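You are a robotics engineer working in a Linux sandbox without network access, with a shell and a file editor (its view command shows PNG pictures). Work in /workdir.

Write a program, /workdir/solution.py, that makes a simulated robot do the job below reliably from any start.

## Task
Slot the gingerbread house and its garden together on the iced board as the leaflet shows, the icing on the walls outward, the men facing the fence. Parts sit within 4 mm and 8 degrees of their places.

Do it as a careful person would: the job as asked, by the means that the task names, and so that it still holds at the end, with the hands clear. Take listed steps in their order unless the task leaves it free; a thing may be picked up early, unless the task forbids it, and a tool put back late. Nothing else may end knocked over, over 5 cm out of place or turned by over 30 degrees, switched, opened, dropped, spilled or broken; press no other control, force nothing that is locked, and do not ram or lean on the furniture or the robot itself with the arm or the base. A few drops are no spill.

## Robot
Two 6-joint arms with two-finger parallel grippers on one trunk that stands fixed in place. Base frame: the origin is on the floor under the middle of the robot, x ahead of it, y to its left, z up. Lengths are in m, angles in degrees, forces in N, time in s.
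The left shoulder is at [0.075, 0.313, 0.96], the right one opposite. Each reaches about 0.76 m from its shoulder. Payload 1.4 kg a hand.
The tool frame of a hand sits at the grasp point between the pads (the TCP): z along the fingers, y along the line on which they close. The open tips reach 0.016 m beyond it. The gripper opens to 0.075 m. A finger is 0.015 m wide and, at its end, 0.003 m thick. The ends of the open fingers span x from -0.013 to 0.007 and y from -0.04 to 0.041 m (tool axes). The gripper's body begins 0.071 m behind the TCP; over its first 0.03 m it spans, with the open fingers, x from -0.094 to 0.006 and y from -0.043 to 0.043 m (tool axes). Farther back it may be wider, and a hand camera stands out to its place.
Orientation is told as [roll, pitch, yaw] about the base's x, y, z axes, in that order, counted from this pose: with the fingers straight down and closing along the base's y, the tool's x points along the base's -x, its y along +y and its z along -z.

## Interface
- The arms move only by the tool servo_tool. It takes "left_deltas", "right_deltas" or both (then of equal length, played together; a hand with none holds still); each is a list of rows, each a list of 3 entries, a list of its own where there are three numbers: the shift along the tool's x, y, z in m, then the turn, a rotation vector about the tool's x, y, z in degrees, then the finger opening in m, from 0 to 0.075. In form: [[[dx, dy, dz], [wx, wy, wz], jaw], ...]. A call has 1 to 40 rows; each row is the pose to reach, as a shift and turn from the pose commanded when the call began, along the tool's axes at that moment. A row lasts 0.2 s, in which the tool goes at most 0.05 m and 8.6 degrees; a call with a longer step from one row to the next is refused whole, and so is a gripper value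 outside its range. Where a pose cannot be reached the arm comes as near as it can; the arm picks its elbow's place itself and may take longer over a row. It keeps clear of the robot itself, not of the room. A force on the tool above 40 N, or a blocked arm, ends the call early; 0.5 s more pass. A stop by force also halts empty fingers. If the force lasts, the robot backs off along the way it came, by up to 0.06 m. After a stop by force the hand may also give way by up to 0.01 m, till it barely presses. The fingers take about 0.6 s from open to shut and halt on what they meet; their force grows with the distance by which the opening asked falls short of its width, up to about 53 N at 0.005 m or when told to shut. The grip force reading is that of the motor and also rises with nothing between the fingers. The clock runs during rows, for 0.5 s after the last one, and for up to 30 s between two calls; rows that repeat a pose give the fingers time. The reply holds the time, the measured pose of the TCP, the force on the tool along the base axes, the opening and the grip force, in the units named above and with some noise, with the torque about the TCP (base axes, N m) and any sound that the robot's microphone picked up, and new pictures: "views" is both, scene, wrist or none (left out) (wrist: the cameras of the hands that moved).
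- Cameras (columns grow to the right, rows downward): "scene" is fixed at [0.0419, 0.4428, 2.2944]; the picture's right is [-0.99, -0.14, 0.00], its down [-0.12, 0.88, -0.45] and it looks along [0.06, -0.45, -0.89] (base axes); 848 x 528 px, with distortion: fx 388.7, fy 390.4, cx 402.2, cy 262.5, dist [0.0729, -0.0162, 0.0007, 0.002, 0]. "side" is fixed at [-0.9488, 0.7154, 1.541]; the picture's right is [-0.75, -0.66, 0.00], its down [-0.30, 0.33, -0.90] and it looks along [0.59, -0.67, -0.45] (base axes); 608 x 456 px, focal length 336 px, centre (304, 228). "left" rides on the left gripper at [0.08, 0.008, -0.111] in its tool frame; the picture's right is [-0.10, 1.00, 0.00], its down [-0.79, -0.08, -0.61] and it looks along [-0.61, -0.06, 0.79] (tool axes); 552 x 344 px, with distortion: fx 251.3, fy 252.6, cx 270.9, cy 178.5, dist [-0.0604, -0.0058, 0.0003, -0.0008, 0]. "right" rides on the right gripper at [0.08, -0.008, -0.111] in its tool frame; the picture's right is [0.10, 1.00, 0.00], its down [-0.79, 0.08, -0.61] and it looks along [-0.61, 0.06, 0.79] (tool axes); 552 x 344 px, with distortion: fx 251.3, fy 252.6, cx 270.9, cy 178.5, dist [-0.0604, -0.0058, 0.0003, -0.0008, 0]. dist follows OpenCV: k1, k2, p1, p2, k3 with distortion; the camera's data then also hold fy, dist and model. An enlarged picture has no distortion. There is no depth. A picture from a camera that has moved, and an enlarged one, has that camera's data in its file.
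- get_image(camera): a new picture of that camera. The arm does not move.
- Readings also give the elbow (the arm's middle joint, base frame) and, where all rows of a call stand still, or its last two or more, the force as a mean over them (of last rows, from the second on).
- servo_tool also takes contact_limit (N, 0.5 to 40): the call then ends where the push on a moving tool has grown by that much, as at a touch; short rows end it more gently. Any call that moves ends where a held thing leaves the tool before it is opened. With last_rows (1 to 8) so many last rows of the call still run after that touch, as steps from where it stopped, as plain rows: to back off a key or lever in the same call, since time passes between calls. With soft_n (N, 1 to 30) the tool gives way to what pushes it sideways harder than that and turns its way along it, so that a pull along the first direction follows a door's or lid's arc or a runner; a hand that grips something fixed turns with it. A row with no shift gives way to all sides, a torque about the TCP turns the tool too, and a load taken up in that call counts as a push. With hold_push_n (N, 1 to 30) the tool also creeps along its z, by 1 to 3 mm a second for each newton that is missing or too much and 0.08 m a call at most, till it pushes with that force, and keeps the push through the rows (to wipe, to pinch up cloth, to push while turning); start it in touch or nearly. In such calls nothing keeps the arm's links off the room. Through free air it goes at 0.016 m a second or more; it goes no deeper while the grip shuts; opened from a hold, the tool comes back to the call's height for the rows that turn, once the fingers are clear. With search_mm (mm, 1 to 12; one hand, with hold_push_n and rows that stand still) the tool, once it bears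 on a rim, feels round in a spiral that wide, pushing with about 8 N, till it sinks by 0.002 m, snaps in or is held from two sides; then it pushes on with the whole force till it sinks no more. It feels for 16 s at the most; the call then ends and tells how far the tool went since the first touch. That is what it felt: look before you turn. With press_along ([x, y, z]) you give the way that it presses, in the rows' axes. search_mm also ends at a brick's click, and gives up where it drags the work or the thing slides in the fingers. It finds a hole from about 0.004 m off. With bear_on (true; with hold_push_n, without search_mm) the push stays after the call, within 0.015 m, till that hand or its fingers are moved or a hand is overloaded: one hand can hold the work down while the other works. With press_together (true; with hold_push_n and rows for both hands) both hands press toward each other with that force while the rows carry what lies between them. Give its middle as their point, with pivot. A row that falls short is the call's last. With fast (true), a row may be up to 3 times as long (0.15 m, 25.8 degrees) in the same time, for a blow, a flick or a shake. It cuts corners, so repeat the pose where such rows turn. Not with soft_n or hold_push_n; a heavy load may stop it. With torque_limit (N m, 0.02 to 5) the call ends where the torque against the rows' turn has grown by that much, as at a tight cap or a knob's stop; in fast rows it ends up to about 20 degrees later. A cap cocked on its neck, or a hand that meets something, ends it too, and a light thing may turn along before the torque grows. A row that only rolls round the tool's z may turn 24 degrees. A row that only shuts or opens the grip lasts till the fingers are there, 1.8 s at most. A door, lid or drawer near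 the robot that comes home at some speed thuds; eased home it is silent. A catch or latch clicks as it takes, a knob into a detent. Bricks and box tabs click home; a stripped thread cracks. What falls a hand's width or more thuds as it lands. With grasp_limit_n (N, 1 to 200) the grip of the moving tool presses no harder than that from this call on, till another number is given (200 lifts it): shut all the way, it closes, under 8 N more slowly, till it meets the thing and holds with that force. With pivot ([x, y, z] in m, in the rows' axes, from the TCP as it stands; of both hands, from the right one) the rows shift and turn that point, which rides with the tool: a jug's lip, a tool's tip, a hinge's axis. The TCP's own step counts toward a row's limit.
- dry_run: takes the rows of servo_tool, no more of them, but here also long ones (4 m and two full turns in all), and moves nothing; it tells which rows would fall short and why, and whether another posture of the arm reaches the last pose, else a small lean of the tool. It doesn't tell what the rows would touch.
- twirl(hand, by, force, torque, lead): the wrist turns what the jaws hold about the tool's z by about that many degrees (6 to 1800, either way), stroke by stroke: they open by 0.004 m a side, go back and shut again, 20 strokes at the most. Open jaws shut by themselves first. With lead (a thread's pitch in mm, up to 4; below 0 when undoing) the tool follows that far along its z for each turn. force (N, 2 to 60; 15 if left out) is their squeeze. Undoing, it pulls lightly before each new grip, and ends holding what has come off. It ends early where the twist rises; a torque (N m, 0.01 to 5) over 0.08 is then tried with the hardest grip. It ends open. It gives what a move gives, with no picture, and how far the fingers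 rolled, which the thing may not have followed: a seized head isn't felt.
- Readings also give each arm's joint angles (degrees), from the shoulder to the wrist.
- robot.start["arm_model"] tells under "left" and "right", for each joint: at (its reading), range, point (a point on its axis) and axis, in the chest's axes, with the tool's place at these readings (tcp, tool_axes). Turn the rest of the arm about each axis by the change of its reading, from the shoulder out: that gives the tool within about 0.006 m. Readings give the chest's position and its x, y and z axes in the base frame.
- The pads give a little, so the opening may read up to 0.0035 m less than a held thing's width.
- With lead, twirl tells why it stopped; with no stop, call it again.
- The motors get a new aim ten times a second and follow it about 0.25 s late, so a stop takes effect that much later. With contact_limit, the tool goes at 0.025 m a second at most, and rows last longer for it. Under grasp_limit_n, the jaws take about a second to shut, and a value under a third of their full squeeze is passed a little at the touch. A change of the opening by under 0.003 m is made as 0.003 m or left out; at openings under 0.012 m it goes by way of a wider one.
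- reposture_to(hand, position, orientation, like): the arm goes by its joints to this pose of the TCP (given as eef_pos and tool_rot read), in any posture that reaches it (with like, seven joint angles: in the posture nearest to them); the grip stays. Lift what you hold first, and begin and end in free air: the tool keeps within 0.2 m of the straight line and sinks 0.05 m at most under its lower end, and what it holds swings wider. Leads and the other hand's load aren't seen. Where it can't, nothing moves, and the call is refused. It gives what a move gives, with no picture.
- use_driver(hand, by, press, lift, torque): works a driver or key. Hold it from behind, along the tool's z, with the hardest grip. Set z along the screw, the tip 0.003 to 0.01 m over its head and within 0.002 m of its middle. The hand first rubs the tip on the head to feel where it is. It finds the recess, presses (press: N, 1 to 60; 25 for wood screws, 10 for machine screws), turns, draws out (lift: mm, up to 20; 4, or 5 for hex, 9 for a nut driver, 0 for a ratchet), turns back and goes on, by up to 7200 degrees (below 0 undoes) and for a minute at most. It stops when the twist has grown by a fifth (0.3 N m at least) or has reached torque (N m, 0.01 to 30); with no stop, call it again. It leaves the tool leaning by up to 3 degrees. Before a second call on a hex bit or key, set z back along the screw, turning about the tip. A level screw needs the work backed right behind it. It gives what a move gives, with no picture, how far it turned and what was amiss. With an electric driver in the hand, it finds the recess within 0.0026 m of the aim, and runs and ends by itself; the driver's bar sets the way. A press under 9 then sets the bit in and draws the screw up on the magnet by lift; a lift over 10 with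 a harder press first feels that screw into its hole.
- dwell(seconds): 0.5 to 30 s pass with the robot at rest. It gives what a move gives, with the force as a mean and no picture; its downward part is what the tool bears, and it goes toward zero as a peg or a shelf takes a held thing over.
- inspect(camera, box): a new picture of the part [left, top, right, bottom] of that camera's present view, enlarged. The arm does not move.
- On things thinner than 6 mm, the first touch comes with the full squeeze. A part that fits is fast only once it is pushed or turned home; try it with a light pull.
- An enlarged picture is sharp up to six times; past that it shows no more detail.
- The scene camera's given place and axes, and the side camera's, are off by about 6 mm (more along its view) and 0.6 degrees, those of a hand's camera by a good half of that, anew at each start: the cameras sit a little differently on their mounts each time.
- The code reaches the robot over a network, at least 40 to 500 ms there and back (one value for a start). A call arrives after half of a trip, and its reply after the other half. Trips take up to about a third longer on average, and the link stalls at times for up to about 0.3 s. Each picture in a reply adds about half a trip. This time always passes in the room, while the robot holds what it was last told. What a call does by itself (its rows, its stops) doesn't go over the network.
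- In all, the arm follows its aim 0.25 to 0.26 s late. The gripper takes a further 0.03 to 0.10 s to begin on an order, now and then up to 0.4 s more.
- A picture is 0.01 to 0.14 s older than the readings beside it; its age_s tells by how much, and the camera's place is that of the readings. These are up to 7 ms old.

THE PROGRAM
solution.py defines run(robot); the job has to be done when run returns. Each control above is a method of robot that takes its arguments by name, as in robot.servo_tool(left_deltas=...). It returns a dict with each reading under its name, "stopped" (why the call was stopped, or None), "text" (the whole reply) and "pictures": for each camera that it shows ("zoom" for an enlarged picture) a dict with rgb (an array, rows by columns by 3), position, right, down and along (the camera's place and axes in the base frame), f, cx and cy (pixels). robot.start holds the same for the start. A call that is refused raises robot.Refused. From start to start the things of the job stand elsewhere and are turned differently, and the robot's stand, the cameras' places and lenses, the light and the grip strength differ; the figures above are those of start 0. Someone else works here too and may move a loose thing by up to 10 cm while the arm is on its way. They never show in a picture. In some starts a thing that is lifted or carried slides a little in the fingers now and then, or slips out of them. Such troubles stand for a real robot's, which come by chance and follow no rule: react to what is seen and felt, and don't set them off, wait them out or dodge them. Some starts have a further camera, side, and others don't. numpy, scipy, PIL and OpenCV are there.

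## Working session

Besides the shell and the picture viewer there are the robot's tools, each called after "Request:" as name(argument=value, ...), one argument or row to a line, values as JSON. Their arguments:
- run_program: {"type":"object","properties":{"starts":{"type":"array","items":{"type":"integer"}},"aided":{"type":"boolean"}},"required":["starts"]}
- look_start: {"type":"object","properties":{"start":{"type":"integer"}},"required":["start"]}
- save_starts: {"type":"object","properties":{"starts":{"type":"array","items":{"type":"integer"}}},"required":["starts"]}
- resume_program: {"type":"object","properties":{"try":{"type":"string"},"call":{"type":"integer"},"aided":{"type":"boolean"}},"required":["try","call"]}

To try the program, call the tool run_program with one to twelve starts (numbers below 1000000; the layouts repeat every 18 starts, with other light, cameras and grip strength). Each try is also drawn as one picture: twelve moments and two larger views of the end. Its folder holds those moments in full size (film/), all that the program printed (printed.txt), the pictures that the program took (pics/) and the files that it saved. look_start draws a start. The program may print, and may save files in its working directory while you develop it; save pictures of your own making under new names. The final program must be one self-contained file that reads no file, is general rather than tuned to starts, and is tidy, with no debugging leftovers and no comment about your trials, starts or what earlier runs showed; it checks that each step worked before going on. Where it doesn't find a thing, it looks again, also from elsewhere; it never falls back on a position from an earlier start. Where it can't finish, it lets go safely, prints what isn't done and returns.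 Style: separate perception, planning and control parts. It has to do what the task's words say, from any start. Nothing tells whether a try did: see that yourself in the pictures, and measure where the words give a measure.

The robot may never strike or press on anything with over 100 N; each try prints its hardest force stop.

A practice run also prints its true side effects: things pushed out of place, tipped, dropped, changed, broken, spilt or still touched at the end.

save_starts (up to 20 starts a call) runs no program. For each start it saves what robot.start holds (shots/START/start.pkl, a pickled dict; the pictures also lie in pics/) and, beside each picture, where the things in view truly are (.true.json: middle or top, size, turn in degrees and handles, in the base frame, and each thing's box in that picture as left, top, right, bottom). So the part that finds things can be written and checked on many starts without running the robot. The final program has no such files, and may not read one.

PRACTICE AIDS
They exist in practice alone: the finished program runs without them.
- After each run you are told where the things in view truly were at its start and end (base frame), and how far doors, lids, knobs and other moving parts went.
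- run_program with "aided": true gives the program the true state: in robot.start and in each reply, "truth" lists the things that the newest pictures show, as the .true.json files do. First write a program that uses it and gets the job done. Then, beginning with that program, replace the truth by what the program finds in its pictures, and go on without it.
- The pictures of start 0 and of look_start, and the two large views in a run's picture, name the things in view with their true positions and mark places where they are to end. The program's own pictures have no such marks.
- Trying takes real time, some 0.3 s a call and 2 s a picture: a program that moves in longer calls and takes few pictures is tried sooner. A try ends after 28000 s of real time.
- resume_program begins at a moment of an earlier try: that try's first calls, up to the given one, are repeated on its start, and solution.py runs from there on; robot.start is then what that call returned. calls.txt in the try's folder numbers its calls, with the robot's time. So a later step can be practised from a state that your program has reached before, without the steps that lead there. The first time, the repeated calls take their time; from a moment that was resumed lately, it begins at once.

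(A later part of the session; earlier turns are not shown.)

```bash
cd /workdir; grep -h TRUTH runs/042_start614/log.txt | cut -c1-900; for s in 614 624; do echo == $s; grep -E 'TRIAL|BLOCK' runs/042_start$s/log.txt | cut -c7-150 | sed 's/  */ /g'; done
```

```text
  272  TRUTH {'name': 'iced cake board', 'centre': [0.367, 0.004, 0.752], 'size': [0.29, 0.23, 0.024], 'yaw': -74.0, 'tilt': 0, 'foot_top_z': [0.74, 0.764]} {'name': 'short peppermint stick', 'centre': [0.275, 0.011, 0.812], 'size': [0.012, 0.012, 0.06], 'yaw': -134.0, 'tilt': 14, 'foot_top_z': [0.781, 0.842]}
== 614
 BLOCK left post way(base) [0.7 0.7] way(tool) [-1. -0. 0.] tool y [-0.7 0.7 0. ]
 TRIAL l 14 3 0 True hover [-0.5 -0.9 17.1] h 9.2 8.2 3.1 err [-1.1 0.9 -1.1] tilt 14/14.3
 TRIAL l 22 3 0 True hover [-0. 1.7 17.9] h 8.8 8.4 2.9 err [ 0.5 0.2 -0.6] tilt 23/21.8
 TRIAL l 22 4.5 0 True hover [ 2.1 -0.3 17. ] h 8.8 8.4 3.8 err [-0. -0.2 -0.4] tilt 25/21.2
 TRIAL l 30 4.5 0 True hover [ 1.8 -2.2 15.6] h 8.9 7.9 4.6 err [ 0.7 -0.6 -0.3] tilt 34/29.6
 BLOCK left post way(base) [0.7 0.7] way(tool) [-1. -0. 0.1] tool y [-0.7 0.7 0. ]
 TRIAL l 14 3 45 True hover [ 0.5 -1.4 18.4] h 13.4 13.5 12.2 err [-1.2 0.9 -1.4] tilt 14/13.9
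 TRIAL l 22 3 45 True hover [-0.3 -1.6 18.3] h 8.6 8.4 5.2 err [ 0. -0.2 -1.3] tilt 24/22.0
 TRIAL l 22 4.5 45 True hover [ 2.5 -1.9 18. ] h 8.7 8.3 3.2 err [ 0.6 -1.7 -0.5] tilt 26/21.5
 TRIAL l 30 4.5 45 True hover [ 2.5 -2.3 19.4] h 8.5 7.9 3.5 err [ 0.1 -1.4 -0.1] tilt 35/29.8
 BLOCK left post way(base) [0.5 0.9] way(tool) [ 0.7 0.7 -0.1] tool y [ 0.9 0.2 -0.3]
 TRIAL l 14 3 90 True hover [ 1.5 5.6 16.3] h 12.9 13.4 11.8 err [-0.4 0.2 -0.4] tilt 14/14.0
 TRIAL l 22 3 90 True hover [-0.5 4.1 19. ] h 7.6 7.3 4.3 err [ 0.1 -0.1 -1.1] tilt 22/22.1
 TRIAL l 22 4.5 90 True hover [-1. 5.9 17.3] h 7.8 7.5 4.2 err [ 0.1 0.4 -0.7] tilt 22/21.8
 TRIAL l 30 4.5 90 True hover [-1.6 5.4 17.9] h 7.0 6.8 3.1 err [ 0.9 -0.4 0. ] tilt 31/29.7
 BLOCK left post way(base) [0.5 0.9] way(tool) [ 0.7 0.7 -0.1] tool y [ 0.9 0.2 -0.3]
 TRIAL l 14 3 135 True hover [-3.2 4.4 19.5] h 9.8 9.0 4.0 err [-0.9 0.5 -0.6] tilt 14/13.8
 TRIAL l 22 3 135 True hover [-2.1 5.3 16.9] h 7.8 7.5 3.2 err [ 0.4 0.5 -0.8] tilt 23/22.1
 TRIAL l 22 4.5 135 True hover [-3.2 7.2 17.5] h 7.7 7.6 3.1 err [ 1. -0.3 0.2] tilt 23/21.9
 TRIAL l 30 4.5 135 True hover [-3.4 5.9 17.8] h 7.1 6.8 1.9 err [ 0.4 0.7 -0. ] tilt 32/29.9
 BLOCK left post way(base) [0.5 0.9] way(tool) [ 0.7 0.7 -0. ] tool y [ 0.9 0.2 -0.3]
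 TRIAL l 14 3 180 True hover [-5.8 3.9 16.1] h 9.9 9.0 3.3 err [-0.6 0.3 -0.7] tilt 14/13.9
 TRIAL l 22 3 180 True hover [-5.3 3.6 18.4] h 8.0 8.0 3.1 err [-0.3 0.1 -0.7] tilt 22/22.2
 TRIAL l 22 4.5 180 True hover [-5.3 5.6 18.2] h 8.7 8.5 4.1 err [ 0.4 0.7 -0.5] tilt 22/21.9
 TRIAL l 30 4.5 180 True hover [-6.5 5. 19.3] h 6.8 6.6 1.5 err [ 0.3 0.5 -1. ] tilt 30/29.9
 BLOCK left post way(base) [0.5 0.9] way(tool) [ 0.7 0.7 -0. ] tool y [ 0.9 0.2 -0.3]
 TRIAL l 14 3 225 True hover [-7.6 3.3 17.9] h 9.4 8.7 4.7 err [-0.1 0.4 -1.1] tilt 14/14.0
 TRIAL l 22 3 225 True hover [-5.3 2. 17. ] h 8.0 7.5 1.9 err [ 0.1 -0.1 -0.9] tilt 22/22.2
 TRIAL l 22 4.5 225 True hover [-6.5 2.8 17.5] h 8.2 7.9 1.9 err [ 0.4 0.2 -0.4] tilt 22/22.0
 TRIAL l 30 4.5 225 True hover [-7.1 2.6 17.3] h 7.1 6.7 2.0 err [ 0. 0.4 -0.4] tilt 30/29.9
 BLOCK left post way(base) [0.5 0.9] way(tool) [0.7 0.7 0. ] tool y [ 0.9 0.2 -0.3]
 TRIAL l 14 3 270 True hover [-4.6 1.2 18.8] h 13.5 13.6 12.1 err [-0.8 0.6 -1. ] tilt 14/14.1
 TRIAL l 22 3 270 True hover [-4.5 -0.1 16.2] h 8.1 7.4 2.3 err [ 0.7 0.4 -1.1] tilt 23/22.2
 TRIAL l 22 4.5 270 True hover [-5.5 1.5 18.6] h 8.8 8.5 4.2 err [ 0.7 0.1 -0.6] tilt 23/21.9
 TRIAL l 30 4.5 270 True hover [-5.6 0.5 17.2] h 7.2 7.0 1.2 err [0.5 0.4 0.2] tilt 32/29.9
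 BLOCK left post way(base) [0.5 0.9] way(tool) [0.7 0.7 0. ] tool y [ 0.9 0.2 -0.3]
 TRIAL l 14 3 315 True hover [-1.6 -1.1 16.7] h 13.1 13.1 11.4 err [-0.8 0.9 -0.5] tilt 14/14.1
 TRIAL l 22 3 315 True hover [-2.4 1.1 16.5] h 12.4 12.4 10.9 err [ 0.5 0.7 -0. ] tilt 24/22.2
 TRIAL l 22 4.5 315 True hover [-3.5 -0.2 18. ] h 12.3 12.3 10.8 err [0.3 0.2 0.6] tilt 25/22.0
 TRIAL l 30 4.5 315 True hover [-1.2 0.8 18.1] h 13.2 13.3 12.0 err [1. 0.3 0.8] tilt 35/30.0
 BLOCK right post way(base) [ 0.7 -0.7] way(tool) [ 1. -0.3 -0. ] tool y [-0.8 -0.5 0.1]
 TRIAL r 14 3 0 True hover [-0. 0.1 17.7] h 8.6 8.6 4.3 err [ 0.1 0.5 -1.1] tilt 15/14.2
 TRIAL r 22 3 0 True hover [ 0.2 0.1 19.2] h 8.6 8.6 4.8 err [-0.3 0.7 -0.3] tilt 23/21.8
 TRIAL r 22 4.5 0 True hover [-0.7 -0.1 17.7] h 6.2 6.1 3.8 err [-1.9 0.9 -0. ] tilt 27/21.7
 TRIAL r 30 4.5 0 True hover [-0.8 0.1 17.9] h 12.7 12.8 11.3 err [-3. 0.4 1.5] tilt 39/29.5
 BLOCK right post way(base) [ 0.7 -0.7] way(tool) [ 1. -0.3 0.2] tool y [-0.8 -0.5 0.1]
 TRIAL r 14 3 45 True hover [-2.6 2. 16.9] h 12.5 12.3 10.6 err [ 0.3 0.3 -0.9] tilt 15/14.0
 TRIAL r 22 3 45 True hover [-1. 2.1 17.1] h 8.0 7.5 4.6 err [-1.5 0.1 -0.7] tilt 25/21.8
 TRIAL r 22 4.5 45 True hover [-2.5 2.9 18.3] h 9.0 8.6 5.2 err [-1.8 0.5 -0.3] tilt 27/21.9
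 TRIAL r 30 4.5 45 True hover [-2.8 3.5 19.2] h 7.7 7.3 4.3 err [-1.8 0.2 -0.5] tilt 35/29.5
 BLOCK right post way(base) [-0.2 -1. ] way(tool) [ 0.9 -0.3 0.3] tool y [-0.9 0.4 0.1]
 TRIAL r 14 3 90 True hover [-3.8 4.4 16.6] h 12.8 12.7 11.1 err [ 0. -0.5 0. ] tilt 14/14.5
 TRIAL r 22 3 90 True hover [-3. 4.4 18.6] h 13.4 13.4 11.5 err [-1.4 0.4 -0.2] tilt 23/21.6
 TRIAL r 22 4.5 90 True hover [-3.8 3.8 17.6] h 13.1 12.8 11.2 err [-1.5 0.8 -0.1] tilt 24/21.8
 TRIAL r 30 4.5 90 True hover [-4.9 2.4 18.4] h 13.2 13.1 11.5 err [-2.1 1.4 0.5] tilt 34/29.5
 BLOCK right post way(base) [-0.2 -1. ] way(tool) [ 0.9 -0.3 0.3] tool y [-0.9 0.4 0.1]
 TRIAL r 14 3 135 True hover [-6.3 2.1 19.2] h 12.0 12.0 10.2 err [-0.3 -0.5 0.2] tilt 14/14.5
 TRIAL r 22 3 135 True hover [-5.8 2. 18.6] h 12.3 12.0 10.4 err [-0.6 -0.2 0.4] tilt 23/21.7
 TRIAL r 22 4.5 135 True hover [-8.3 3.3 18.7] h 12.4 12.2 10.7 err [-1.1 0.4 0.2] tilt 24/21.7
 TRIAL r 30 4.5 135 True hover [-7.2 2.6 18.8] h 12.5 12.5 10.7 err [-0.9 0.8 1.4] tilt 33/29.7
 BLOCK right post way(base) [-0.5 -0.9] way(tool) [ 0.4 -0.9 0.2] tool y [-0.1 0.9 0.4]
 TRIAL r 14 3 180 True hover [-4.4 -4.1 16.7] h 12.5 12.5 10.5 err [-0.4 -0.3 -0.3] tilt 15/14.6
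 TRIAL r 22 3 180 True hover [-4.2 -4. 17.3] h 12.1 12.1 10.2 err [-0.7 -0. -0.1] tilt 23/21.8
 TRIAL r 22 4.5 180 True hover [-6.5 -4.5 17.2] h 12.2 12.1 10.1 err [-0.2 0.6 0.4] tilt 24/21.7
 TRIAL r 30 4.5 180 True hover [-4.2 -4.3 19. ] h 12.2 12.4 10.4 err [-0.2 0.7 0.5] tilt 31/29.4
 BLOCK right post way(base) [-1. -0.] way(tool) [ 0.8 -0.3 0.5] tool y [0.2 1. 0.1]
 TRIAL r 14 3 225 True hover [-6. -1.7 18.2] h 12.5 12.3 10.2 err [-0.5 -1. 0. ] tilt 14/14.5
 TRIAL r 22 3 225 True hover [-5.4 -3.5 17.9] h 12.2 11.9 9.8 err [-1. 0.8 -0.1] tilt 23/22.0
 TRIAL r 22 4.5 225 True hover [-7.2 -1.4 16.4] h 12.3 12.2 10.0 err [-0.5 0.3 0. ] tilt 24/21.7
 TRIAL r 30 4.5 225 True hover [-6. -3.1 17.7] h 12.3 12.2 10.0 err [-0.8 0.4 -0.2] tilt 32/29.8
 BLOCK right post way(base) [-1. -0.] way(tool) [ 0.8 -0.3 0.5] tool y [0.2 1. 0.1]
 TRIAL r 14 3 270 True hover [-4.2 -2.3 17.2] h 11.9 12.1 9.5 err [-1.4 -1.1 0.1] tilt 14/14.6
 TRIAL r 22 3 270 True hover [-5.2 -2.6 16.9] h 11.0 10.6 8.9 err [-0.6 -0.5 0.3] tilt 23/21.9
 TRIAL r 22 4.5 270 True hover [-5.1 -4.3 17. ] h 10.3 10.0 7.8 err [-0.8 -0.6 0.5] tilt 25/21.7
 TRIAL r 30 4.5 270 True hover [-4.2 -1.4 18.3] h 11.2 11.2 9.2 err [-0.5 0.3 1.3] tilt 34/29.4
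 BLOCK right post way(base) [-1. 0.2] way(tool) [ 0.7 -0.3 0.6] tool y [0.5 0.9 0.1]
 TRIAL r 14 3 315 True hover [-1.8 -2.1 16.9] h 9.4 9.3 4.1 err [-0.6 -0.3 0. ] tilt 15/14.5
 TRIAL r 22 3 315 True hover [-0.6 -3.1 16.1] h 11.7 11.7 9.4 err [-0.9 -0.1 -0.5] tilt 23/21.9
 TRIAL r 22 4.5 315 True hover [-2.9 -2.8 17.7] h 11.7 11.5 9.2 err [-0.5 -0.3 -0.1] tilt 25/21.9
 TRIAL r 30 4.5 315 True hover [-1.8 -2.3 16. ] h 11.7 11.7 9.4 err [-0.4 0.7 0.5] tilt 35/30.0
== 624
 BLOCK left post way(base) [0.7 0.7] way(tool) [-1. 0.3 -0. ] tool y [-0.6 0.8 -0.1]
 TRIAL l 14 3 0 True hover [-0.9 -0.7 17.1] h 9.1 9.0 6.4 err [-0.4 1.7 -0.6] tilt 14/14.2
 TRIAL l 22 3 0 True hover [-0.5 0.1 17.1] h 12.7 12.7 11.2 err [-0.1 0.4 -0.4] tilt 24/21.6
 TRIAL l 22 4.5 0 True hover [ 1.8 0.7 16.5] h 7.4 7.1 5.1 err [ 0.3 -0.4 -0.3] tilt 26/21.5
 TRIAL l 30 4.5 0 True hover [ 2.1 -0.8 15.7] h 8.0 8.1 6.2 err [ 0.5 -1.2 0.8] tilt 36/29.3
 BLOCK left post way(base) [0.7 0.7] way(tool) [-1. 0.3 0.1] tool y [-0.6 0.8 -0.1]
 TRIAL l 14 3 45 True hover [ 0.2 -2. 17.7] h 8.2 8.2 5.7 err [ 0.3 0.3 -0.4] tilt 14/14.1
 TRIAL l 22 3 45 True hover [ 0.2 -0.4 16.9] h 8.9 8.8 7.5 err [ 0.3 -1.2 0. ] tilt 25/22.0
 TRIAL l 22 4.5 45 True hover [ 3. -0.8 18. ] h 9.2 9.0 7.5 err [ 0.4 -1.1 0.7] tilt 27/21.7
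 TRIAL l 30 4.5 45 True hover [ 2.7 -2.8 16.9] h 8.1 8.1 6.4 err [ 0.5 -2.1 1.2] tilt 35/29.5
 BLOCK left post way(base) [1. 0.] way(tool) [-0.5 0.9 0.1] tool y [ 0.8 0.5 -0.4]
 TRIAL l 14 3 90 True hover [ 4.3 -0.6 17.5] h 9.4 8.8 6.6 err [ 0.7 0. -1.6] tilt 14/14.2
 TRIAL l 22 3 90 True hover [ 4.5 0.7 17.8] h 14.6 14.0 13.0 err [-0.6 -0.9 -0.8] tilt 23/22.2
 TRIAL l 22 4.5 90 True hover [ 4.5 1. 18.8] h 8.4 7.9 6.6 err [-0.7 -0.6 -0.3] tilt 23/21.8
 TRIAL l 30 4.5 90 True hover [ 5.3 1.1 17. ] h 8.7 8.6 5.9 err [ 0.1 -0.4 -1. ] tilt 30/29.6
 BLOCK left post way(base) [0.2 1. ] way(tool) [ 0.8 0.5 -0.2] tool y [ 0.9 0.2 -0.2]
 TRIAL l 14 3 135 True hover [-1.8 4.6 17.6] h 9.6 9.2 6.0 err [-0.3 0.3 -0. ] tilt 13/14.0
 TRIAL l 22 3 135 True hover [-0.7 5.4 18.2] h 8.7 8.5 7.0 err [ 0.5 0.1 -0.3] tilt 23/22.1
 TRIAL l 22 4.5 135 True hover [-2.5 6.2 16.7] h 9.2 8.9 7.4 err [ 0.2 -0.2 -0.3] tilt 23/21.7
 TRIAL l 30 4.5 135 True hover [-1.6 5.7 15. ] h 6.8 6.5 4.9 err [1.4 0.5 0.7] tilt 32/29.6
 BLOCK left post way(base) [0.2 1. ] way(tool) [ 0.9 0.5 -0.1] tool y [ 0.9 0.2 -0.2]
 TRIAL l 14 3 180 True hover [-4.8 3.1 17.9] h 10.8 10.4 7.4 err [-0.5 -0.2 -0.8] tilt 14/13.9
 TRIAL l 22 3 180 True hover [-4.5 5.2 16.1] h 9.5 9.4 6.1 err [ 1. 0.1 -0.2] tilt 24/22.4
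 TRIAL l 22 4.5 180 True hover [-4.7 6.3 16.2] h 9.0 8.9 7.6 err [ 1.5 -0.2 -0.5] tilt 23/21.6
 TRIAL l 30 4.5 180 True hover [-5.5 4.5 17.2] h 7.0 6.9 5.4 err [ 2.5 -0.4 -0.1] tilt 34/29.5
 BLOCK left post way(base) [0.2 1. ] way(tool) [0.9 0.5 0.1] tool y [ 0.9 0.3 -0.2]
 TRIAL l 14 3 225 True hover [-6. 2.2 16.8] h 11.2 11.1 8.8 err [-0.1 -0.2 -0.3] tilt 14/13.9
 TRIAL l 22 3 225 True hover [-6.1 1.6 17.1] h 12.7 12.7 11.0 err [ 2.6 -0.4 -0.8] tilt 25/22.3
 TRIAL l 22 4.5 225 True hover [-7.3 3.2 17.9] h 11.9 11.9 10.4 err [ 2.5 -0.5 0.3] tilt 26/21.9
 TRIAL l 30 4.5 225 True hover [-5.4 2.1 17.4] h 11.8 12.0 10.4 err [ 2.5 -0.5 -0. ] tilt 35/29.8
 BLOCK left post way(base) [0.2 1. ] way(tool) [0.8 0.5 0.2] tool y [ 0.9 0.2 -0.2]
 TRIAL l 14 3 270 True hover [-4.5 -0.3 17. ] h 13.1 12.8 10.8 err [ 0.4 -0.7 -1. ] tilt 14/14.2
 TRIAL l 22 3 270 True hover [-4.7 0.9 18.2] h 9.9 9.2 7.5 err [ 1.5 -0.9 -0.6] tilt 23/22.0
 TRIAL l 22 4.5 270 True hover [-7. 1.1 18.1] h 12.1 11.9 10.2 err [ 1.4 -0.2 -0.1] tilt 24/21.7
 TRIAL l 30 4.5 270 True hover [-5.4 1.2 16.7] h 9.3 8.9 5.9 err [ 1.4 -0.3 -0.1] tilt 33/29.8
 BLOCK left post way(base) [-0. 1.] way(tool) [ 0.9 -0.3 0.3] tool y [ 1. -0.2 0.1]
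 TRIAL l 14 3 315 True hover [-1.5 -0.4 15. ] h 13.2 13.2 10.9 err [ 0.3 0.1 -0.9] tilt 14/14.2
 TRIAL l 22 3 315 True hover [-2. -3. 18.8] h 12.8 12.7 10.3 err [ 1. -0.3 -0.4] tilt 25/22.4
 TRIAL l 22 4.5 315 True hover [-2. -2.3 18.8] h 12.5 12.6 10.0 err [ 1.7 -0.7 -0.1] tilt 25/21.9
 TRIAL l 30 4.5 315 True hover [-3. -3.3 18.1] h 13.1 13.3 11.0 err [ 2.5 -0.8 0.1] tilt 35/29.5
 BLOCK right post way(base) [ 0.3 -1. ] way(tool) [ 1. 0.3 -0. ] tool y [-0.8 -0.5 -0.1]
 TRIAL r 14 3 0 True hover [-0.4 -1.1 17.2] h 9.9 10.0 8.0 err [ 0.6 0.2 -0.6] tilt 14/13.7
 TRIAL r 22 3 0 True hover [ 1.3 -0.9 17.5] h 8.5 8.3 6.8 err [-0.6 0.1 -0.6] tilt 24/22.1
 TRIAL r 22 4.5 0 True hover [-0.2 -1.9 16.1] h 8.0 7.6 6.3 err [-3.4 -0.1 0.1] tilt 29/21.6
 TRIAL r 30 4.5 0 True hover [-1.3 -0.6 16.2] h 12.4 12.5 11.0 err [-3.7 -0.7 1.2] tilt 42/29.7
 BLOCK right post way(base) [ 0. -1.] way(tool) [0.9 0.3 0.2] tool y [-1. -0.3 -0.1]
 TRIAL r 14 3 45 True hover [ 0. 1.1 15.7] h 13.1 12.8 11.1 err [-0. 0.4 -0.9] tilt 15/14.0
 TRIAL r 22 3 45 True hover [-1.2 1.4 17.5] h 12.5 12.6 10.3 err [-0.5 0.8 -1.5] tilt 24/22.1
 TRIAL r 22 4.5 45 True hover [-2.5 1.2 15.9] h 12.5 12.0 10.5 err [-0.8 1.3 -1.7] tilt 25/21.6
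 TRIAL r 30 4.5 45 True hover [-3. 2. 17.8] h 8.4 7.9 5.9 err [-1. 0.3 -0.2] tilt 34/29.9
 BLOCK right post way(base) [ 0. -1.] way(tool) [ 0.8 -0.5 0.3] tool y [-0.9 0.4 0.2]
 TRIAL r 14 3 90 True hover [-4.9 0.7 17.9] h 12.1 12.1 8.3 err [ 0.4 0.2 -1.7] tilt 15/14.2
 TRIAL r 22 3 90 True hover [-4.1 0.1 18. ] h 13.5 13.4 11.2 err [-1.1 -0. -1.3] tilt 23/22.0
 TRIAL r 22 4.5 90 True hover [-5.9 -0.8 17.1] h 13.3 13.3 11.3 err [-0.8 0.1 -1.6] tilt 24/22.0
 TRIAL r 30 4.5 90 True hover [-6.8 -0.1 17.7] h 13.6 13.5 11.4 err [-1.4 0.6 -0.9] tilt 33/29.9
 BLOCK right post way(base) [ 0. -1.] way(tool) [ 0.8 -0.5 0.3] tool y [-0.9 0.4 0.2]
 TRIAL r 14 3 135 True hover [-5.2 -1.7 16.4] h 13.9 14.0 11.7 err [ 0.2 -1. -1. ] tilt 14/14.2
 TRIAL r 22 3 135 True hover [-4.6 -2.3 16. ] h 13.1 13.2 10.8 err [-0.9 0.5 -1.5] tilt 24/22.0
 TRIAL r 22 4.5 135 True hover [-6.5 -3. 16.7] h 12.9 12.8 10.9 err [-1.2 0.3 -1.6] tilt 24/21.9
 TRIAL r 30 4.5 135 True hover [-6.6 -2.1 17.2] h 13.5 13.6 11.5 err [-0.4 0.5 -0.7] tilt 33/29.8
 BLOCK right post way(base) [-0.7 -0.7] way(tool) [0.9 0.3 0.4] tool y [-0.9 0.5 -0.1]
 TRIAL r 14 3 180 True hover [-5.5 -0.3 17.4] h 12.6 12.6 10.7 err [-0.4 0.7 -0.8] tilt 14/14.5
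 TRIAL r 22 3 180 True hover [-6.6 -0.2 18.9] h 11.3 11.3 9.8 err [-0.7 1. -0.6] tilt 23/22.2
 TRIAL r 22 4.5 180 True hover [-8.6 0.1 16.5] h 11.1 11.1 9.4 err [-0.6 1. -0. ] tilt 24/21.8
 TRIAL r 30 4.5 180 True hover [-8.1 -0.1 18. ] h 11.4 11.9 10.0 err [-1. 0.4 -0.7] tilt 32/29.3
 BLOCK right post way(base) [-1. 0.2] way(tool) [0.8 0.3 0.5] tool y [ 0. 1. -0.1]
 TRIAL r 14 3 225 True hover [-3.8 -1. 18.2] h 12.2 12.2 10.1 err [-0.2 0.6 -1.3] tilt 14/14.3
 TRIAL r 22 3 225 True hover [-4.8 -1.5 16.8] h 10.6 10.6 8.0 err [ 0.1 1. -0.5] tilt 23/22.1
 TRIAL r 22 4.5 225 True hover [-6.7 -2.2 20. ] h 10.4 10.4 8.0 err [ 0.6 0.8 -0.5] tilt 22/21.8
 TRIAL r 30 4.5 225 True hover [-6.2 -2. 18.1] h 5.9 5.5 3.0 err [-0.2 0.1 -0.8] tilt 31/29.7
 BLOCK right post way(base) [-0.9 0.5] way(tool) [0.8 0.3 0.5] tool y [ 0.3 1. -0.1]
 TRIAL r 14 3 270 True hover [-3. -3.3 16.5] h 8.8 7.9 4.0 err [-1. -0.4 -0. ] tilt 14/14.3
 TRIAL r 22 3 270 True hover [-3.9 -5.4 18. ] h 9.5 9.4 4.0 err [-0.1 0.2 -0.1] tilt 22/22.1
 TRIAL r 22 4.5 270 True hover [-5.3 -2.6 16.1] h 5.7 4.8 2.2 err [-0.6 -0. 0.4] tilt 23/22.1
 TRIAL r 30 4.5 270 True hover [-3. -1.3 16.9] h 4.6 4.3 1.4 err [-0.7 0.2 -0.3] tilt 31/29.8
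 BLOCK right post way(base) [-0.9 0.5] way(tool) [0.9 0.3 0.4] tool y [ 0.3 1. -0.1]
 TRIAL r 14 3 315 True hover [-1.3 -2.8 17.3] h 8.2 7.6 5.2 err [-0.8 0. 2.6] tilt 13/13.3
 TRIAL r 22 3 315 True hover [-0.1 -2.7 19.6] h 6.6 6.1 2.1 err [-1.1 -0.1 2.7] tilt 23/22.0
 TRIAL r 22 4.5 315 True hover [-2.1 -2.9 18.2] h 8.3 7.9 5.7 err [-0.3 -0.2 3. ] tilt 23/21.8
 TRIAL r 30 4.5 315 True hover [-2.4 -2.8 15.9] h 6.2 5.7 1.9 err [-0.8 0.6 2.7] tilt 31/29.6
```

```bash
cd /workdir; for s in 624 123 318; do echo == $s; grep -E 'examine|lies_home|work_home|enter|set_straight|PRINT' runs/042_start$s/log.txt | grep -v 'enter' | cut -c1-150 | tail -14; done; for s in 318 123; do echo == $s; grep -E 'BLOCK' runs/042_start$s/log.txt | cut -c7-150 | sed 's/  */ /g'; done
```

```text
== 624
  762    > work_home 
  813    work_home  True 
  817     set_straight  [3.0 -1.0 1.3 0.3 1.1 0.2] 
  826   examine left left post 0.84 [1.6 -0.1 0.3 -0.0 3.4 0.0] sits #71 
 1473    > work_home 
 1490    work_home  True 
 1490     set_straight  [-1.1 -0.3 -0.5 0.1 -0.3 -0.0] 
 1494   examine left right post 0.92 [0.0 -0.5 0.6 0.6 -0.0 0.0] sits #127 
 1494  PRINT {(14, 3): '1111110010100011', (22, 3): '0101101010000111', (22, 4.5): '1111100010001111', (30, 4.5): '1111101001000111'}
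 1494  PRINT t 1494 calls 700 real 1592 cpu 46 fitted: 0000000000000011
== 123
 1494    lies_home  False [-8.9 -2.7 12.3 -0.7 4.2 -0.0] 
 1494    > work_home 
 1542    work_home  False 
 1543    lies_home  False [-8.8 -3.6 12.7 -1.0 4.3 -0.0] 
 1543    > work_home 
 1592    work_home  False 
 1593    lies_home  False [-8.5 -4.1 12.6 -1.1 3.9 -0.0] 
 1593  PRINT right post: it does not go all the way in
 1614    > work_home 
 1625    work_home  True 
 1625     set_straight  [-0.7 -0.5 -0.3 -0.1 -0.2 0.0] 
 1630   examine left right post 0.93 [0.1 -0.6 0.1 0.7 0.2 0.0] sits #142 
 1630  PRINT {(14, 3): '1111111111001111', (22, 3): '1011111101111110', (22, 4.5): '1111111111111110', (30, 4.5): '1101111111111111'}
 1630  PRINT t 1630 calls 750 real 1777 cpu 56 fitted: 0000000000000011
== 318
  829    work_home  True 
  832     set_straight  [-0.3 -1.0 0.0 0.3 0.2 -0.2] 
  837   examine right left post 0.92 [0.1 0.4 -0.4 -0.9 -0.3 -0.0] sits #64 
 1494    > work_home 
 1548    work_home  False 
 1549    lies_home  False [-10.3 -7.7 13.0 -3.0 7.7 -0.0] 
 1549    > work_home 
 1577    work_home  True 
 1580     set_straight  [-2.3 0.9 -1.5 -0.3 -0.5 -0.0] 
 1585   examine left right post 0.73 [-3.4 0.3 5.7 -0.5 -6.7 -0.0] OFF #119 
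 1594   examine right right post 0.86 [-2.8 0.0 5.9 0.1 -5.9 0.0] OFF #120 
 1598   examine right right post 0.95 [-2.2 -0.8 0.7 1.7 -5.3 -0.0] sits #121 
 1598  PRINT {(14, 3): '101101010011111', (22, 3): '101111000101111', (22, 4.5): '111111011101111', (30, 4.5): '111111111100111'}
 1598  PRINT t 1598 calls 697 real 1728 cpu 63 fitted: 0000000000000011
== 318
 BLOCK left post way(base) [0.7 0.7] way(tool) [-1. 0.3 -0. ] tool y [-0.6 0.8 -0.1]
 BLOCK left post way(base) [0.7 0.7] way(tool) [-1. 0.3 -0. ] tool y [-0.6 0.8 -0.1]
 BLOCK left post way(base) [0.7 0.7] way(tool) [-1. 0.3 0. ] tool y [-0.6 0.8 -0.1]
 BLOCK left post way(base) [0.7 0.7] way(tool) [-1. 0.3 0.1] tool y [-0.6 0.8 -0.1]
 BLOCK left post way(base) [0.5 0.9] way(tool) [-1. 0.3 0. ] tool y [-0.7 0.7 -0.1]
 BLOCK left post way(base) [0.5 0.9] way(tool) [-1. 0.3 0. ] tool y [-0.7 0.7 -0.1]
 BLOCK left post way(base) [0.5 0.9] way(tool) [-1. 0.3 0. ] tool y [-0.7 0.7 -0.1]
 BLOCK left post way(base) [0.5 0.8] way(tool) [-1. 0.3 -0. ] tool y [-0.7 0.7 -0.1]
 BLOCK right post way(base) [ 0.4 -0.9] way(tool) [1. 0.3 0. ] tool y [-0.8 -0.7 -0.1]
 BLOCK right post way(base) [ 0.2 -1. ] way(tool) [1. 0.3 0.1] tool y [-0.9 -0.4 -0.1]
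 BLOCK right post way(base) [ 0.2 -1. ] way(tool) [0.9 0.3 0.3] tool y [-0.9 -0.4 -0.1]
 BLOCK right post way(base) [-0.1 -1. ] way(tool) [ 0.8 -0.5 0.3] tool y [-0.8 0.5 0.2]
 BLOCK right post way(base) [-0.1 -1. ] way(tool) [ 0.8 -0.5 0.3] tool y [-0.8 0.5 0.2]
 BLOCK right post way(base) [-0.7 0.7] way(tool) [0.5 0.9 0.2] tool y [-0.1 0.9 -0.4]
 BLOCK right post way(base) [-0.7 0.7] way(tool) [0.5 0.9 0.2] tool y [-0.2 0.9 -0.4]
 BLOCK right post way(base) [-0.7 0.7] way(tool) [0.5 0.9 0.2] tool y [-0.2 0.9 -0.4]
== 123
 BLOCK left post way(base) [0.7 0.7] way(tool) [-1. 0. -0.] tool y [-0.7 0.7 0. ]
 BLOCK left post way(base) [0.7 0.7] way(tool) [-1. -0. -0.] tool y [-0.7 0.7 0. ]
 BLOCK left post way(base) [0.7 0.7] way(tool) [-1. -0. 0.] tool y [-0.7 0.7 0. ]
 BLOCK left post way(base) [0.7 0.7] way(tool) [-1. 0. 0.] tool y [-0.7 0.7 0. ]
 BLOCK left post way(base) [0.7 0.7] way(tool) [-1. 0. 0.] tool y [-0.7 0.7 0. ]
 BLOCK left post way(base) [0.7 0.7] way(tool) [-1. 0. 0.] tool y [-0.7 0.7 0. ]
 BLOCK left post way(base) [0.7 0.7] way(tool) [-1. 0. 0.] tool y [-0.7 0.7 0. ]
 BLOCK left post way(base) [0.7 0.7] way(tool) [-1. 0. 0.] tool y [-0.7 0.7 0. ]
 BLOCK right post way(base) [ 0.3 -1. ] way(tool) [ 1. 0.3 -0. ] tool y [-0.8 -0.5 -0.1]
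 BLOCK right post way(base) [ 0.3 -1. ] way(tool) [1. 0.3 0. ] tool y [-0.8 -0.5 -0.1]
 BLOCK right post way(base) [ 0.3 -1. ] way(tool) [1. 0.3 0.1] tool y [-0.8 -0.5 -0.1]
 BLOCK right post way(base) [ 0. -1.] way(tool) [1. 0.3 0.1] tool y [-1. -0.3 -0.1]
 BLOCK right post way(base) [ 0. -1.] way(tool) [ 0.9 -0.5 0.2] tool y [-0.9 0.4 0.2]
 BLOCK right post way(base) [ 0. -1.] way(tool) [ 0.8 -0.5 0.2] tool y [-0.9 0.4 0.2]
 BLOCK right post way(base) [ 0. -1.] way(tool) [ 0.8 -0.5 0.2] tool y [-0.9 0.4 0.2]
 BLOCK right post way(base) [ 0. -1.] way(tool) [ 0.8 -0.5 0.2] tool y [-0.9 0.4 0.2]
```

```bash
cd /workdir; cat sh.py; ls runs/042_start624 | grep -E 'o_12[5-7]'; tail -22 runs/042_start624/log.txt | cut -c1-140; grep -n "CANDY\|STRIPE" src/*.py
```

```text
import sys,glob,cv2,numpy as np
run=sorted(glob.glob('/workdir/runs/%s*'%sys.argv[1].rstrip('/')))[0]; fs=[]
for n in sys.argv[2:]:
    fs+=sorted(glob.glob(run+'/o_%03d_*.jpg'%int(n))) if n.isdigit() else sorted(glob.glob(run+'/'+n))
cols=1 if len(fs)==1 else 2 if len(fs)<=4 else 3; w={1:1104,2:800,3:552}[cols]
ims=[cv2.resize(cv2.imread(f),(w,int(w*.623)),interpolation=cv2.INTER_AREA) for f in fs]
for i,f in zip(ims,fs): cv2.putText(i,f.split('/')[-1][:-4],(4,16),0,.5,(0,255,255),1)
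while len(ims)%cols: ims.append(ims[0]*0)
cv2.imwrite('/workdir/v/a.png',np.vstack([np.hstack(ims[r:r+cols]) for r in range(0,len(ims),cols)]))
o_125_align.jpg
o_126_watch.jpg
o_126_watch_z.jpg
o_127_exam.jpg
o_127_exam_z.jpg
 1473      track right board True 0.96 0.355 -0.025 -75.5 res [-0.0 1.2 -1.0 -0.1 -0.3 -0.2] 
 1473     align right left right post board True 0.80 hold [2.6 -0.1 -0.4 0.4 -25.0 0.2]  #125 #126 
 1473    > work_home 
 1476     line  [0.5 -1.5 26.5 -0.3 -13.6 0.2] 
 1477     push  [3.9 1.6 21.9 0.2 -14.2 -0.1] 
 1478     line  [2.0 -1.2 18.4 -0.0 -14.1 -0.0] 
 1482      push  [-0.4 0.0 9.9 -0.1 -0.2 -0.3] 
 1482     enter  True corner [-0.4  0.1  9.9] aim [0. 0.] 
 1484     push  [0.4 1.0 8.6 -0.0 -0.2 -0.3] 
 1485     push  [0.0 0.0 8.9 -0.2 -0.1 -0.1] 
 1487     push  [-0.7 0.5 5.3 -0.0 0.2 0.1] 
 1488     push  [-0.6 0.4 3.7 -0.0 0.2 0.0] 
 1490     push  [-1.2 -0.0 0.6 -0.0 0.3 0.0] 
 1490    work_home  True 
 1490     set_straight  [-1.1 -0.3 -0.5 0.1 -0.3 -0.0] 
 1492     set_jaw  36.0 
 1494   carry right post board done (0.9s)
 1494   track left board True 0.97 0.355 -0.025 -75.5 res [1.2 -2.9 1.1 0.4 0.3 0.0] 
 1494   examine left right post 0.92 [0.0 -0.5 0.6 0.6 -0.0 0.0] sits #127 
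 1494  advance right post checked (1.1s)
 1494  PRINT {(14, 3): '1111110010100011', (22, 3): '0101101010000111', (22, 4.5): '1111100010001111', (30, 4.5): '1111101001000111'}
 1494  PRINT t 1494 calls 700 real 1592 cpu 46 fitted: 0000000000000011
src/b_kit.py:10:WHITE, WOOD, GINGER, RED, GREEN, CANDY, STRIPE, BLACK = range(8)
src/b_kit.py:63:POST = Shape(Prism(arc(0, 0, 6), [], "z", 0, 60, CANDY))
src/b_kit.py:64:RIDGE_STICK = Shape(Prism(arc(0, 0, 6), [], "x", -50, 50, CANDY))
src/c_perception.py:19:    if colour == STRIPE:
src/c_perception.py:27:    if colour == CANDY:
src/c_perception.py:115:            elif colour == CANDY:
src/c_perception.py:116:                red, white = (self.share(each, self.focal[0] / 90) for each in (STRIPE, WHITE))
src/c_perception.py:140:        crease = (facing > 0.12).all(1) & (dot(shape.first, shape.second) < 0.8) & (shape.colours != CANDY)
src/c_perception.py:210:        if hits.any() and self.colours[0] == CANDY and self.body.seat is None:
src/c_perception.py:212:            hits = hits * rising(self.picture.sample(self.picture.share(STRIPE), inside[None]).mean(), 0.04, 0.15)
src/d_world.py:317:            votes = votes + shown * (picture.sample(picture.share(CANDY), pixels[None])[0] - 0.4)
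src/d_world.py:346:            if score > DOUBTFUL and part.shape.colours[0] == CANDY:
```

```bash
cd /workdir && ls runs/042_start624/pics | grep png | tail -9; sed -n 1,75p src/c_perception.py
```

```text
861_right.png
872_right.png
880_right.png
889_right.png
900_left.png
901_right.png
902_zoom.png
916_left.png
917_zoom.png


# ======================================================================================
# Perception
# ======================================================================================

def rising(value, low, high):
    return np.clip((value - low) / (high - low), 0, 1)


def colour_share(rgb, colour):
    """How much (0 to 1) white-balanced pixels look like a colour of the kit."""
    red, green, blue = (np.log(rgb[..., k] + 6) for k in range(3))
    warm, yellow = red - green, green - blue
    if colour == GINGER:
        return rising(warm, 0.3, 0.46) * rising(yellow, 0.15, 0.35)
    if colour == RED:
        return rising(warm, 0.5, 0.8) * rising(-yellow, -0.35, -0.15)
    if colour == STRIPE:
        return rising(warm - 2 * np.maximum(yellow, 0), 0.13, 0.33)
    if colour == GREEN:
        return rising(-warm, 0.05, 0.3) * rising(yellow, 0.0, 0.2)
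    if colour == WOOD:
        return rising(-warm, -0.3, -0.2) * rising(yellow, 0.1, 0.2)
    if colour == BLACK:
        return rising(-green, -np.log(110), -np.log(70)) * rising(-np.abs(red - blue), -0.5, -0.25)
    if colour == CANDY:
        return rising(-yellow, -0.24, -0.12) * rising(red, np.log(60), np.log(90)) * rising(warm, -0.2, -0.1)
    return rising(-np.abs(red - blue), -0.32, -0.18) * rising(green, np.log(80), np.log(120))


class Picture:
    """One image with its lens. `camera` is a frame on a hand, with x to the right, y down and z along the view."""

    def __init__(self, data, camera, balance=(1.0, 1.0, 1.0)):
        self.camera, self.left_out = camera, [camera.parent]
        self.rgb = np.asarray(data["rgb"], np.float32) * np.asarray(balance, np.float32)
        self.height, self.width = self.rgb.shape[:2]
        self.focal = np.array([data["f"], data.get("fy", data["f"])])
        self.centre = np.array([data["cx"], data["cy"]])
        self.dist = np.array(data.get("dist", np.zeros(5)))
        self.blocked = np.zeros((self.height, self.width), np.uint8)
        self._shares = {}

    @property
    def eye(self):
        return self.camera.world[:3, 3]

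    def pixels(self, local):
        """Pixels of points given in the camera's frame; far outside the picture if they are not in front."""
        flat = local[..., :2] / np.maximum(local[..., 2:], 1e-3)
        x, y = flat[..., 0], flat[..., 1]
        k1, k2, p1, p2, k3 = self.dist
        r = np.minimum(x * x + y * y, 2.5)
        gain = 1 + r * (k1 + r * (k2 + r * k3))
        bent = np.stack([x * gain + 2 * p1 * x * y + p2 * (r + 2 * x * x),
                         y * gain + 2 * p2 * x * y + p1 * (r + 2 * y * y)], -1)
        return np.where((r < 2.5)[..., None], self.centre + self.focal * bent, -1e4)

    def project(self, points):
        return self.pixels(apply(inverse(self.camera.world), points))

    def shows(self, pixels, border=3):
        inside = ((pixels > border) & (pixels < np.array([self.width, self.height]) - border)).all(-1)
        columns, rows = np.moveaxis(np.where(inside[..., None], pixels, 0).astype(int), -1, 0)
        return inside & (self.blocked[rows, columns] == 0)

    def hides(self, points, scene):
        return hidden(self.eye, points, [body for body in scene if body not in self.left_out])

    def block(self, hand, opening):
        """Leave out what the gripper's body hides and, if their opening is given, what the fingers hide."""
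        front = FINGER_FRONT * MM
        outlines = [[(front, y * MM, z * MM) for y, z in ((-66, -59), (66, -59), (66, -100), (-66, -100))]]
        for side, shape in FINGERS.items() if opening is not None else ():
```

```bash
cd /workdir && python sh.py 042_start624 pics/917_zoom.png o_127_exam_z.jpg pics/902_zoom.png o_126_watch_z.jpg; sed -n 95,262p src/c_perception.py
```

```text
            for body in bodies for prism in body.shape.prisms for level in np.arange(prism.low, prism.high, 3.4 * MM))
        return rest

    def kept(self, frame, hands):
        """The picture for use after the hands have moved on: its camera stays where it is now in a frame."""
        still = copy.copy(self)
        still.camera, still.left_out = Body("camera", None, self.camera.world), hands
        still.camera.hang_on(frame)
        return still

    def sample(self, image, pixels):
        """Values of an image of this picture's size at a two-dimensional array of pixels."""
        return cv2.remap(image, (pixels - 0.5).astype(np.float32), None, cv2.INTER_LINEAR,
                         borderMode=cv2.BORDER_REPLICATE)

    def share(self, colour, blur=0.0):
        """A map of where a colour is; candy is where red and white are close together."""
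        if (colour, blur) not in self._shares:
            if blur:
                image = cv2.GaussianBlur(self.share(colour), (0, 0), blur)
            elif colour == CANDY:
                red, white = (self.share(each, self.focal[0] / 90) for each in (STRIPE, WHITE))
                image = np.minimum(5 * red, 2.5 * white).clip(max=1)
            else:
                image = colour_share(self.rgb, colour).astype(np.float32)
            self._shares[colour, blur] = image
        return self._shares[colour, blur]


class Contour:
    """The points of a body's edges that a picture should show, and the picture's edges found beside them.

    Distances in the picture count in `grain`s: a pixel, or half a millimetre on the body where that is more.
    """

    def __init__(self, picture, body, scene, spacing=4.0):
        self.picture, self.body = picture, body
        shape = body.shape
        to_camera = inverse(picture.camera.world) @ body.world
        eye = inverse(to_camera)[:3, 3]
        self.grain = max(1.0, 0.5 * MM * picture.focal[0] / max(np.linalg.norm(eye - shape.middle), 0.05))
        view = unit(eye - shape.points)
        facing = np.c_[dot(view, shape.first), dot(view, shape.second)]
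        slab = np.isin(shape.colours, (WHITE, WOOD))
        outline = (facing[:, 0] > 0) != (facing[:, 1] > 0)
        crease = (facing > 0.12).all(1) & (dot(shape.first, shape.second) < 0.8) & (shape.colours != CANDY)
        wanted = np.where(slab, (shape.first[:, 2] > 0.9) & (outline | shape.in_hole), outline | crease)

        local = apply(to_camera, shape.points)
        pixels = picture.pixels(local)
        tangent = (picture.pixels(local + shape.along @ to_camera[:3, :3].T * 1e-4) - pixels) / 1e-4
        scale = np.linalg.norm(tangent, axis=1) / self.grain
        off_corner = np.where(shape.pitch < 2 * shape.to_corner, 1.5, 0.5)
        wanted &= picture.shows(pixels) & (shape.to_corner * scale > off_corner)
        walked = np.cumsum(shape.pitch * scale * wanted / np.where(slab & ~shape.in_hole, 2, 1)) // spacing
        index = np.flatnonzero(wanted & (np.diff(walked, prepend=-1) > 0))

        outward = unit(shape.first[index] + shape.second[index])
        lifted = apply(body.world, shape.points[index] + outward * 0.3 * MM)
        index = index[~picture.hides(lifted, scene)]

        self.points, self.colours = shape.points[index], shape.colours[index]
        self.slab, self.crease = slab[index], (crease & ~slab)[index]
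        self.normals = unit(tangent[index][:, ::-1] * [1, -1])
        outward = np.where(self.slab[:, None], shape.second[index], shape.first[index] + shape.second[index])
        beside = picture.pixels(local[index] + outward @ to_camera[:3, :3].T * 1e-4) - pixels[index]
        self.normals *= np.where(dot(beside, self.normals) < 0, -1, 1)[:, None]
        self.found = pixels[index]
        self.strength = np.zeros(len(index))
        self.plain = np.zeros(len(index), bool)

    def pixels(self):
        return self.picture.project(apply(self.body.world, self.points))

    def misfit(self):
        """Grains by which each found edge lies outside its point."""
        return dot(self.found - self.pixels(), self.normals) / self.grain

    def match(self, reach):
        """Look along each point's normal, up to `reach` grains, for the edge that looks like it."""
        if not len(self.points):
            return
        picture, pixels, reach = self.picture, self.pixels(), round(reach * self.grain)
        offsets = np.arange(-reach - 3, reach + 3.1, 0.5)
        line = pixels[:, None] + self.normals[:, None] * offsets[:, None]
        side = self.normals[:, None, ::-1] * [1, -1]
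        profile = sum(picture.sample(picture.rgb, line + side * k) for k in (-1, 0, 1)) / 3
        change = (profile[:, 4:-8] + profile[:, 5:-7] - profile[:, 7:-5] - profile[:, 8:-4]) / 2
        inner, outer = profile[:, 2:-10], profile[:, 10:-2]
        offsets = offsets[6:-6]
        size = np.where(self.slab[:, None], np.maximum(change.mean(2), 0), np.linalg.norm(change, axis=2) / 1.7)
        likeness = np.zeros_like(size)
        for colour in np.unique(self.colours):
            rows = self.colours == colour
            inside, outside = colour_share(inner[rows], colour), colour_share(outer[rows], colour)
            likeness[rows] = np.where(self.slab[rows, None], 0.4 + 0.6 * inside,
                                      np.where(self.crease[rows, None], 0.6 * inside * outside,
                                               inside * (1 - 0.6 * outside)))
            self.plain[rows] = np.minimum(inside, outside).min(1) > 0.5
        level = np.maximum(inner, outer).mean(2) + 25
        score = likeness * np.tanh(size / level / 0.2) * np.exp(-0.5 * (offsets / reach) ** 2)
        peak = np.zeros(size.shape, bool)
        peak[:, 1:-1] = (size[:, 1:-1] > size[:, :-2]) & (size[:, 1:-1] >= size[:, 2:]) & (size[:, 1:-1] > 3)
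        score = np.where(peak & picture.shows(line[:, 6:-6], 1), score, 0)
        rows, best = np.arange(len(score)), np.clip(score.argmax(1), 1, len(offsets) - 2)
        before, at, after = (size[rows, best + k] for k in (-1, 0, 1))
        fine = np.clip(0.5 * (before - after) / np.minimum(before - 2 * at + after, -1e-6), -0.5, 0.5)
        self.found = pixels + self.normals * (offsets[best] + 0.5 * fine)[:, None]
        self.strength = rising(score[rows, best], 0.04, 0.4)

    def tally(self):
        """How many points of the outline lie on an edge of the right look, and how many should. A miss counts
        for less where the body's own colour lies on both sides; loose candy without stripes does not count."""
        hits = ((self.strength > 0.1) & (np.abs(self.misfit()) < 1.3))[~self.crease]
        wanted = np.where(self.plain[~self.crease] & ~hits, 0.4, 1).sum()
        if hits.any() and self.colours[0] == CANDY and self.body.seat is None:
            inside = self.pixels() - 2 * self.grain * self.normals
            hits = hits * rising(self.picture.sample(self.picture.share(STRIPE), inside[None]).mean(), 0.04, 0.15)
        return np.array([hits.sum(), wanted])


def hidden(eye, points, scene):
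    """Whether some body of the scene lies between the eye and each point."""
    covered = np.zeros(len(points), bool)
    for body in scene if len(points) else ():
        back = inverse(body.world)
        local_eye, local = apply(back, eye), apply(back, points)
        for prism in body.shape.prisms:
            covered |= prism.hides(local_eye, local)
    return covered


def set_poses(poses):
    for node, local in poses.items():
        node.local = local


class Fit:
    """The poses of frames, each within its spread, at which the edges of bodies lie on the edges in pictures.

    `free` maps each frame that may move to its six standard deviations, in its own axes. The frames are expected
    where they are, and the fit begins there, unless `expected` and `start` give other poses. They stay unmoved.
    """

    def __init__(self, pictures, bodies, free, scene, start=(), expected=(), reaches=(8, 5, 3, 2)):
        self.free, before = list(free), {node: node.local for node in free}
        self.expected = before | dict(expected)
        self.stiffness = np.concatenate([np.maximum(free[node], 1e-7) ** -2.0 for node in self.free])
        set_poses(dict(start))
        for number, reach in enumerate(reaches):
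            if number % 2 == 0:
                self.contours = [Contour(picture, body, scene) for picture in pictures for body in bodies]
            for contour in self.contours:
                contour.match(reach)
            for _ in range(3):
                self._step(reach / 4)
        self.tallies = {body: sum(each.tally() for each in self.contours if each.body is body) for body in bodies}
        self.poses, self.score = {node: node.local for node in free}, self.quality()
        set_poses(before)

    def adopt(self, *nodes):
        set_poses({node: self.poses[node] for node in nodes or self.free})

    def quality(self, *bodies):
        """The share of the outline of these bodies, or of all, that lies on edges; less if little of it shows."""
        hits, points = sum(self.tallies[body] for body in bodies or self.tallies)
        return hits / (points + 5)
```

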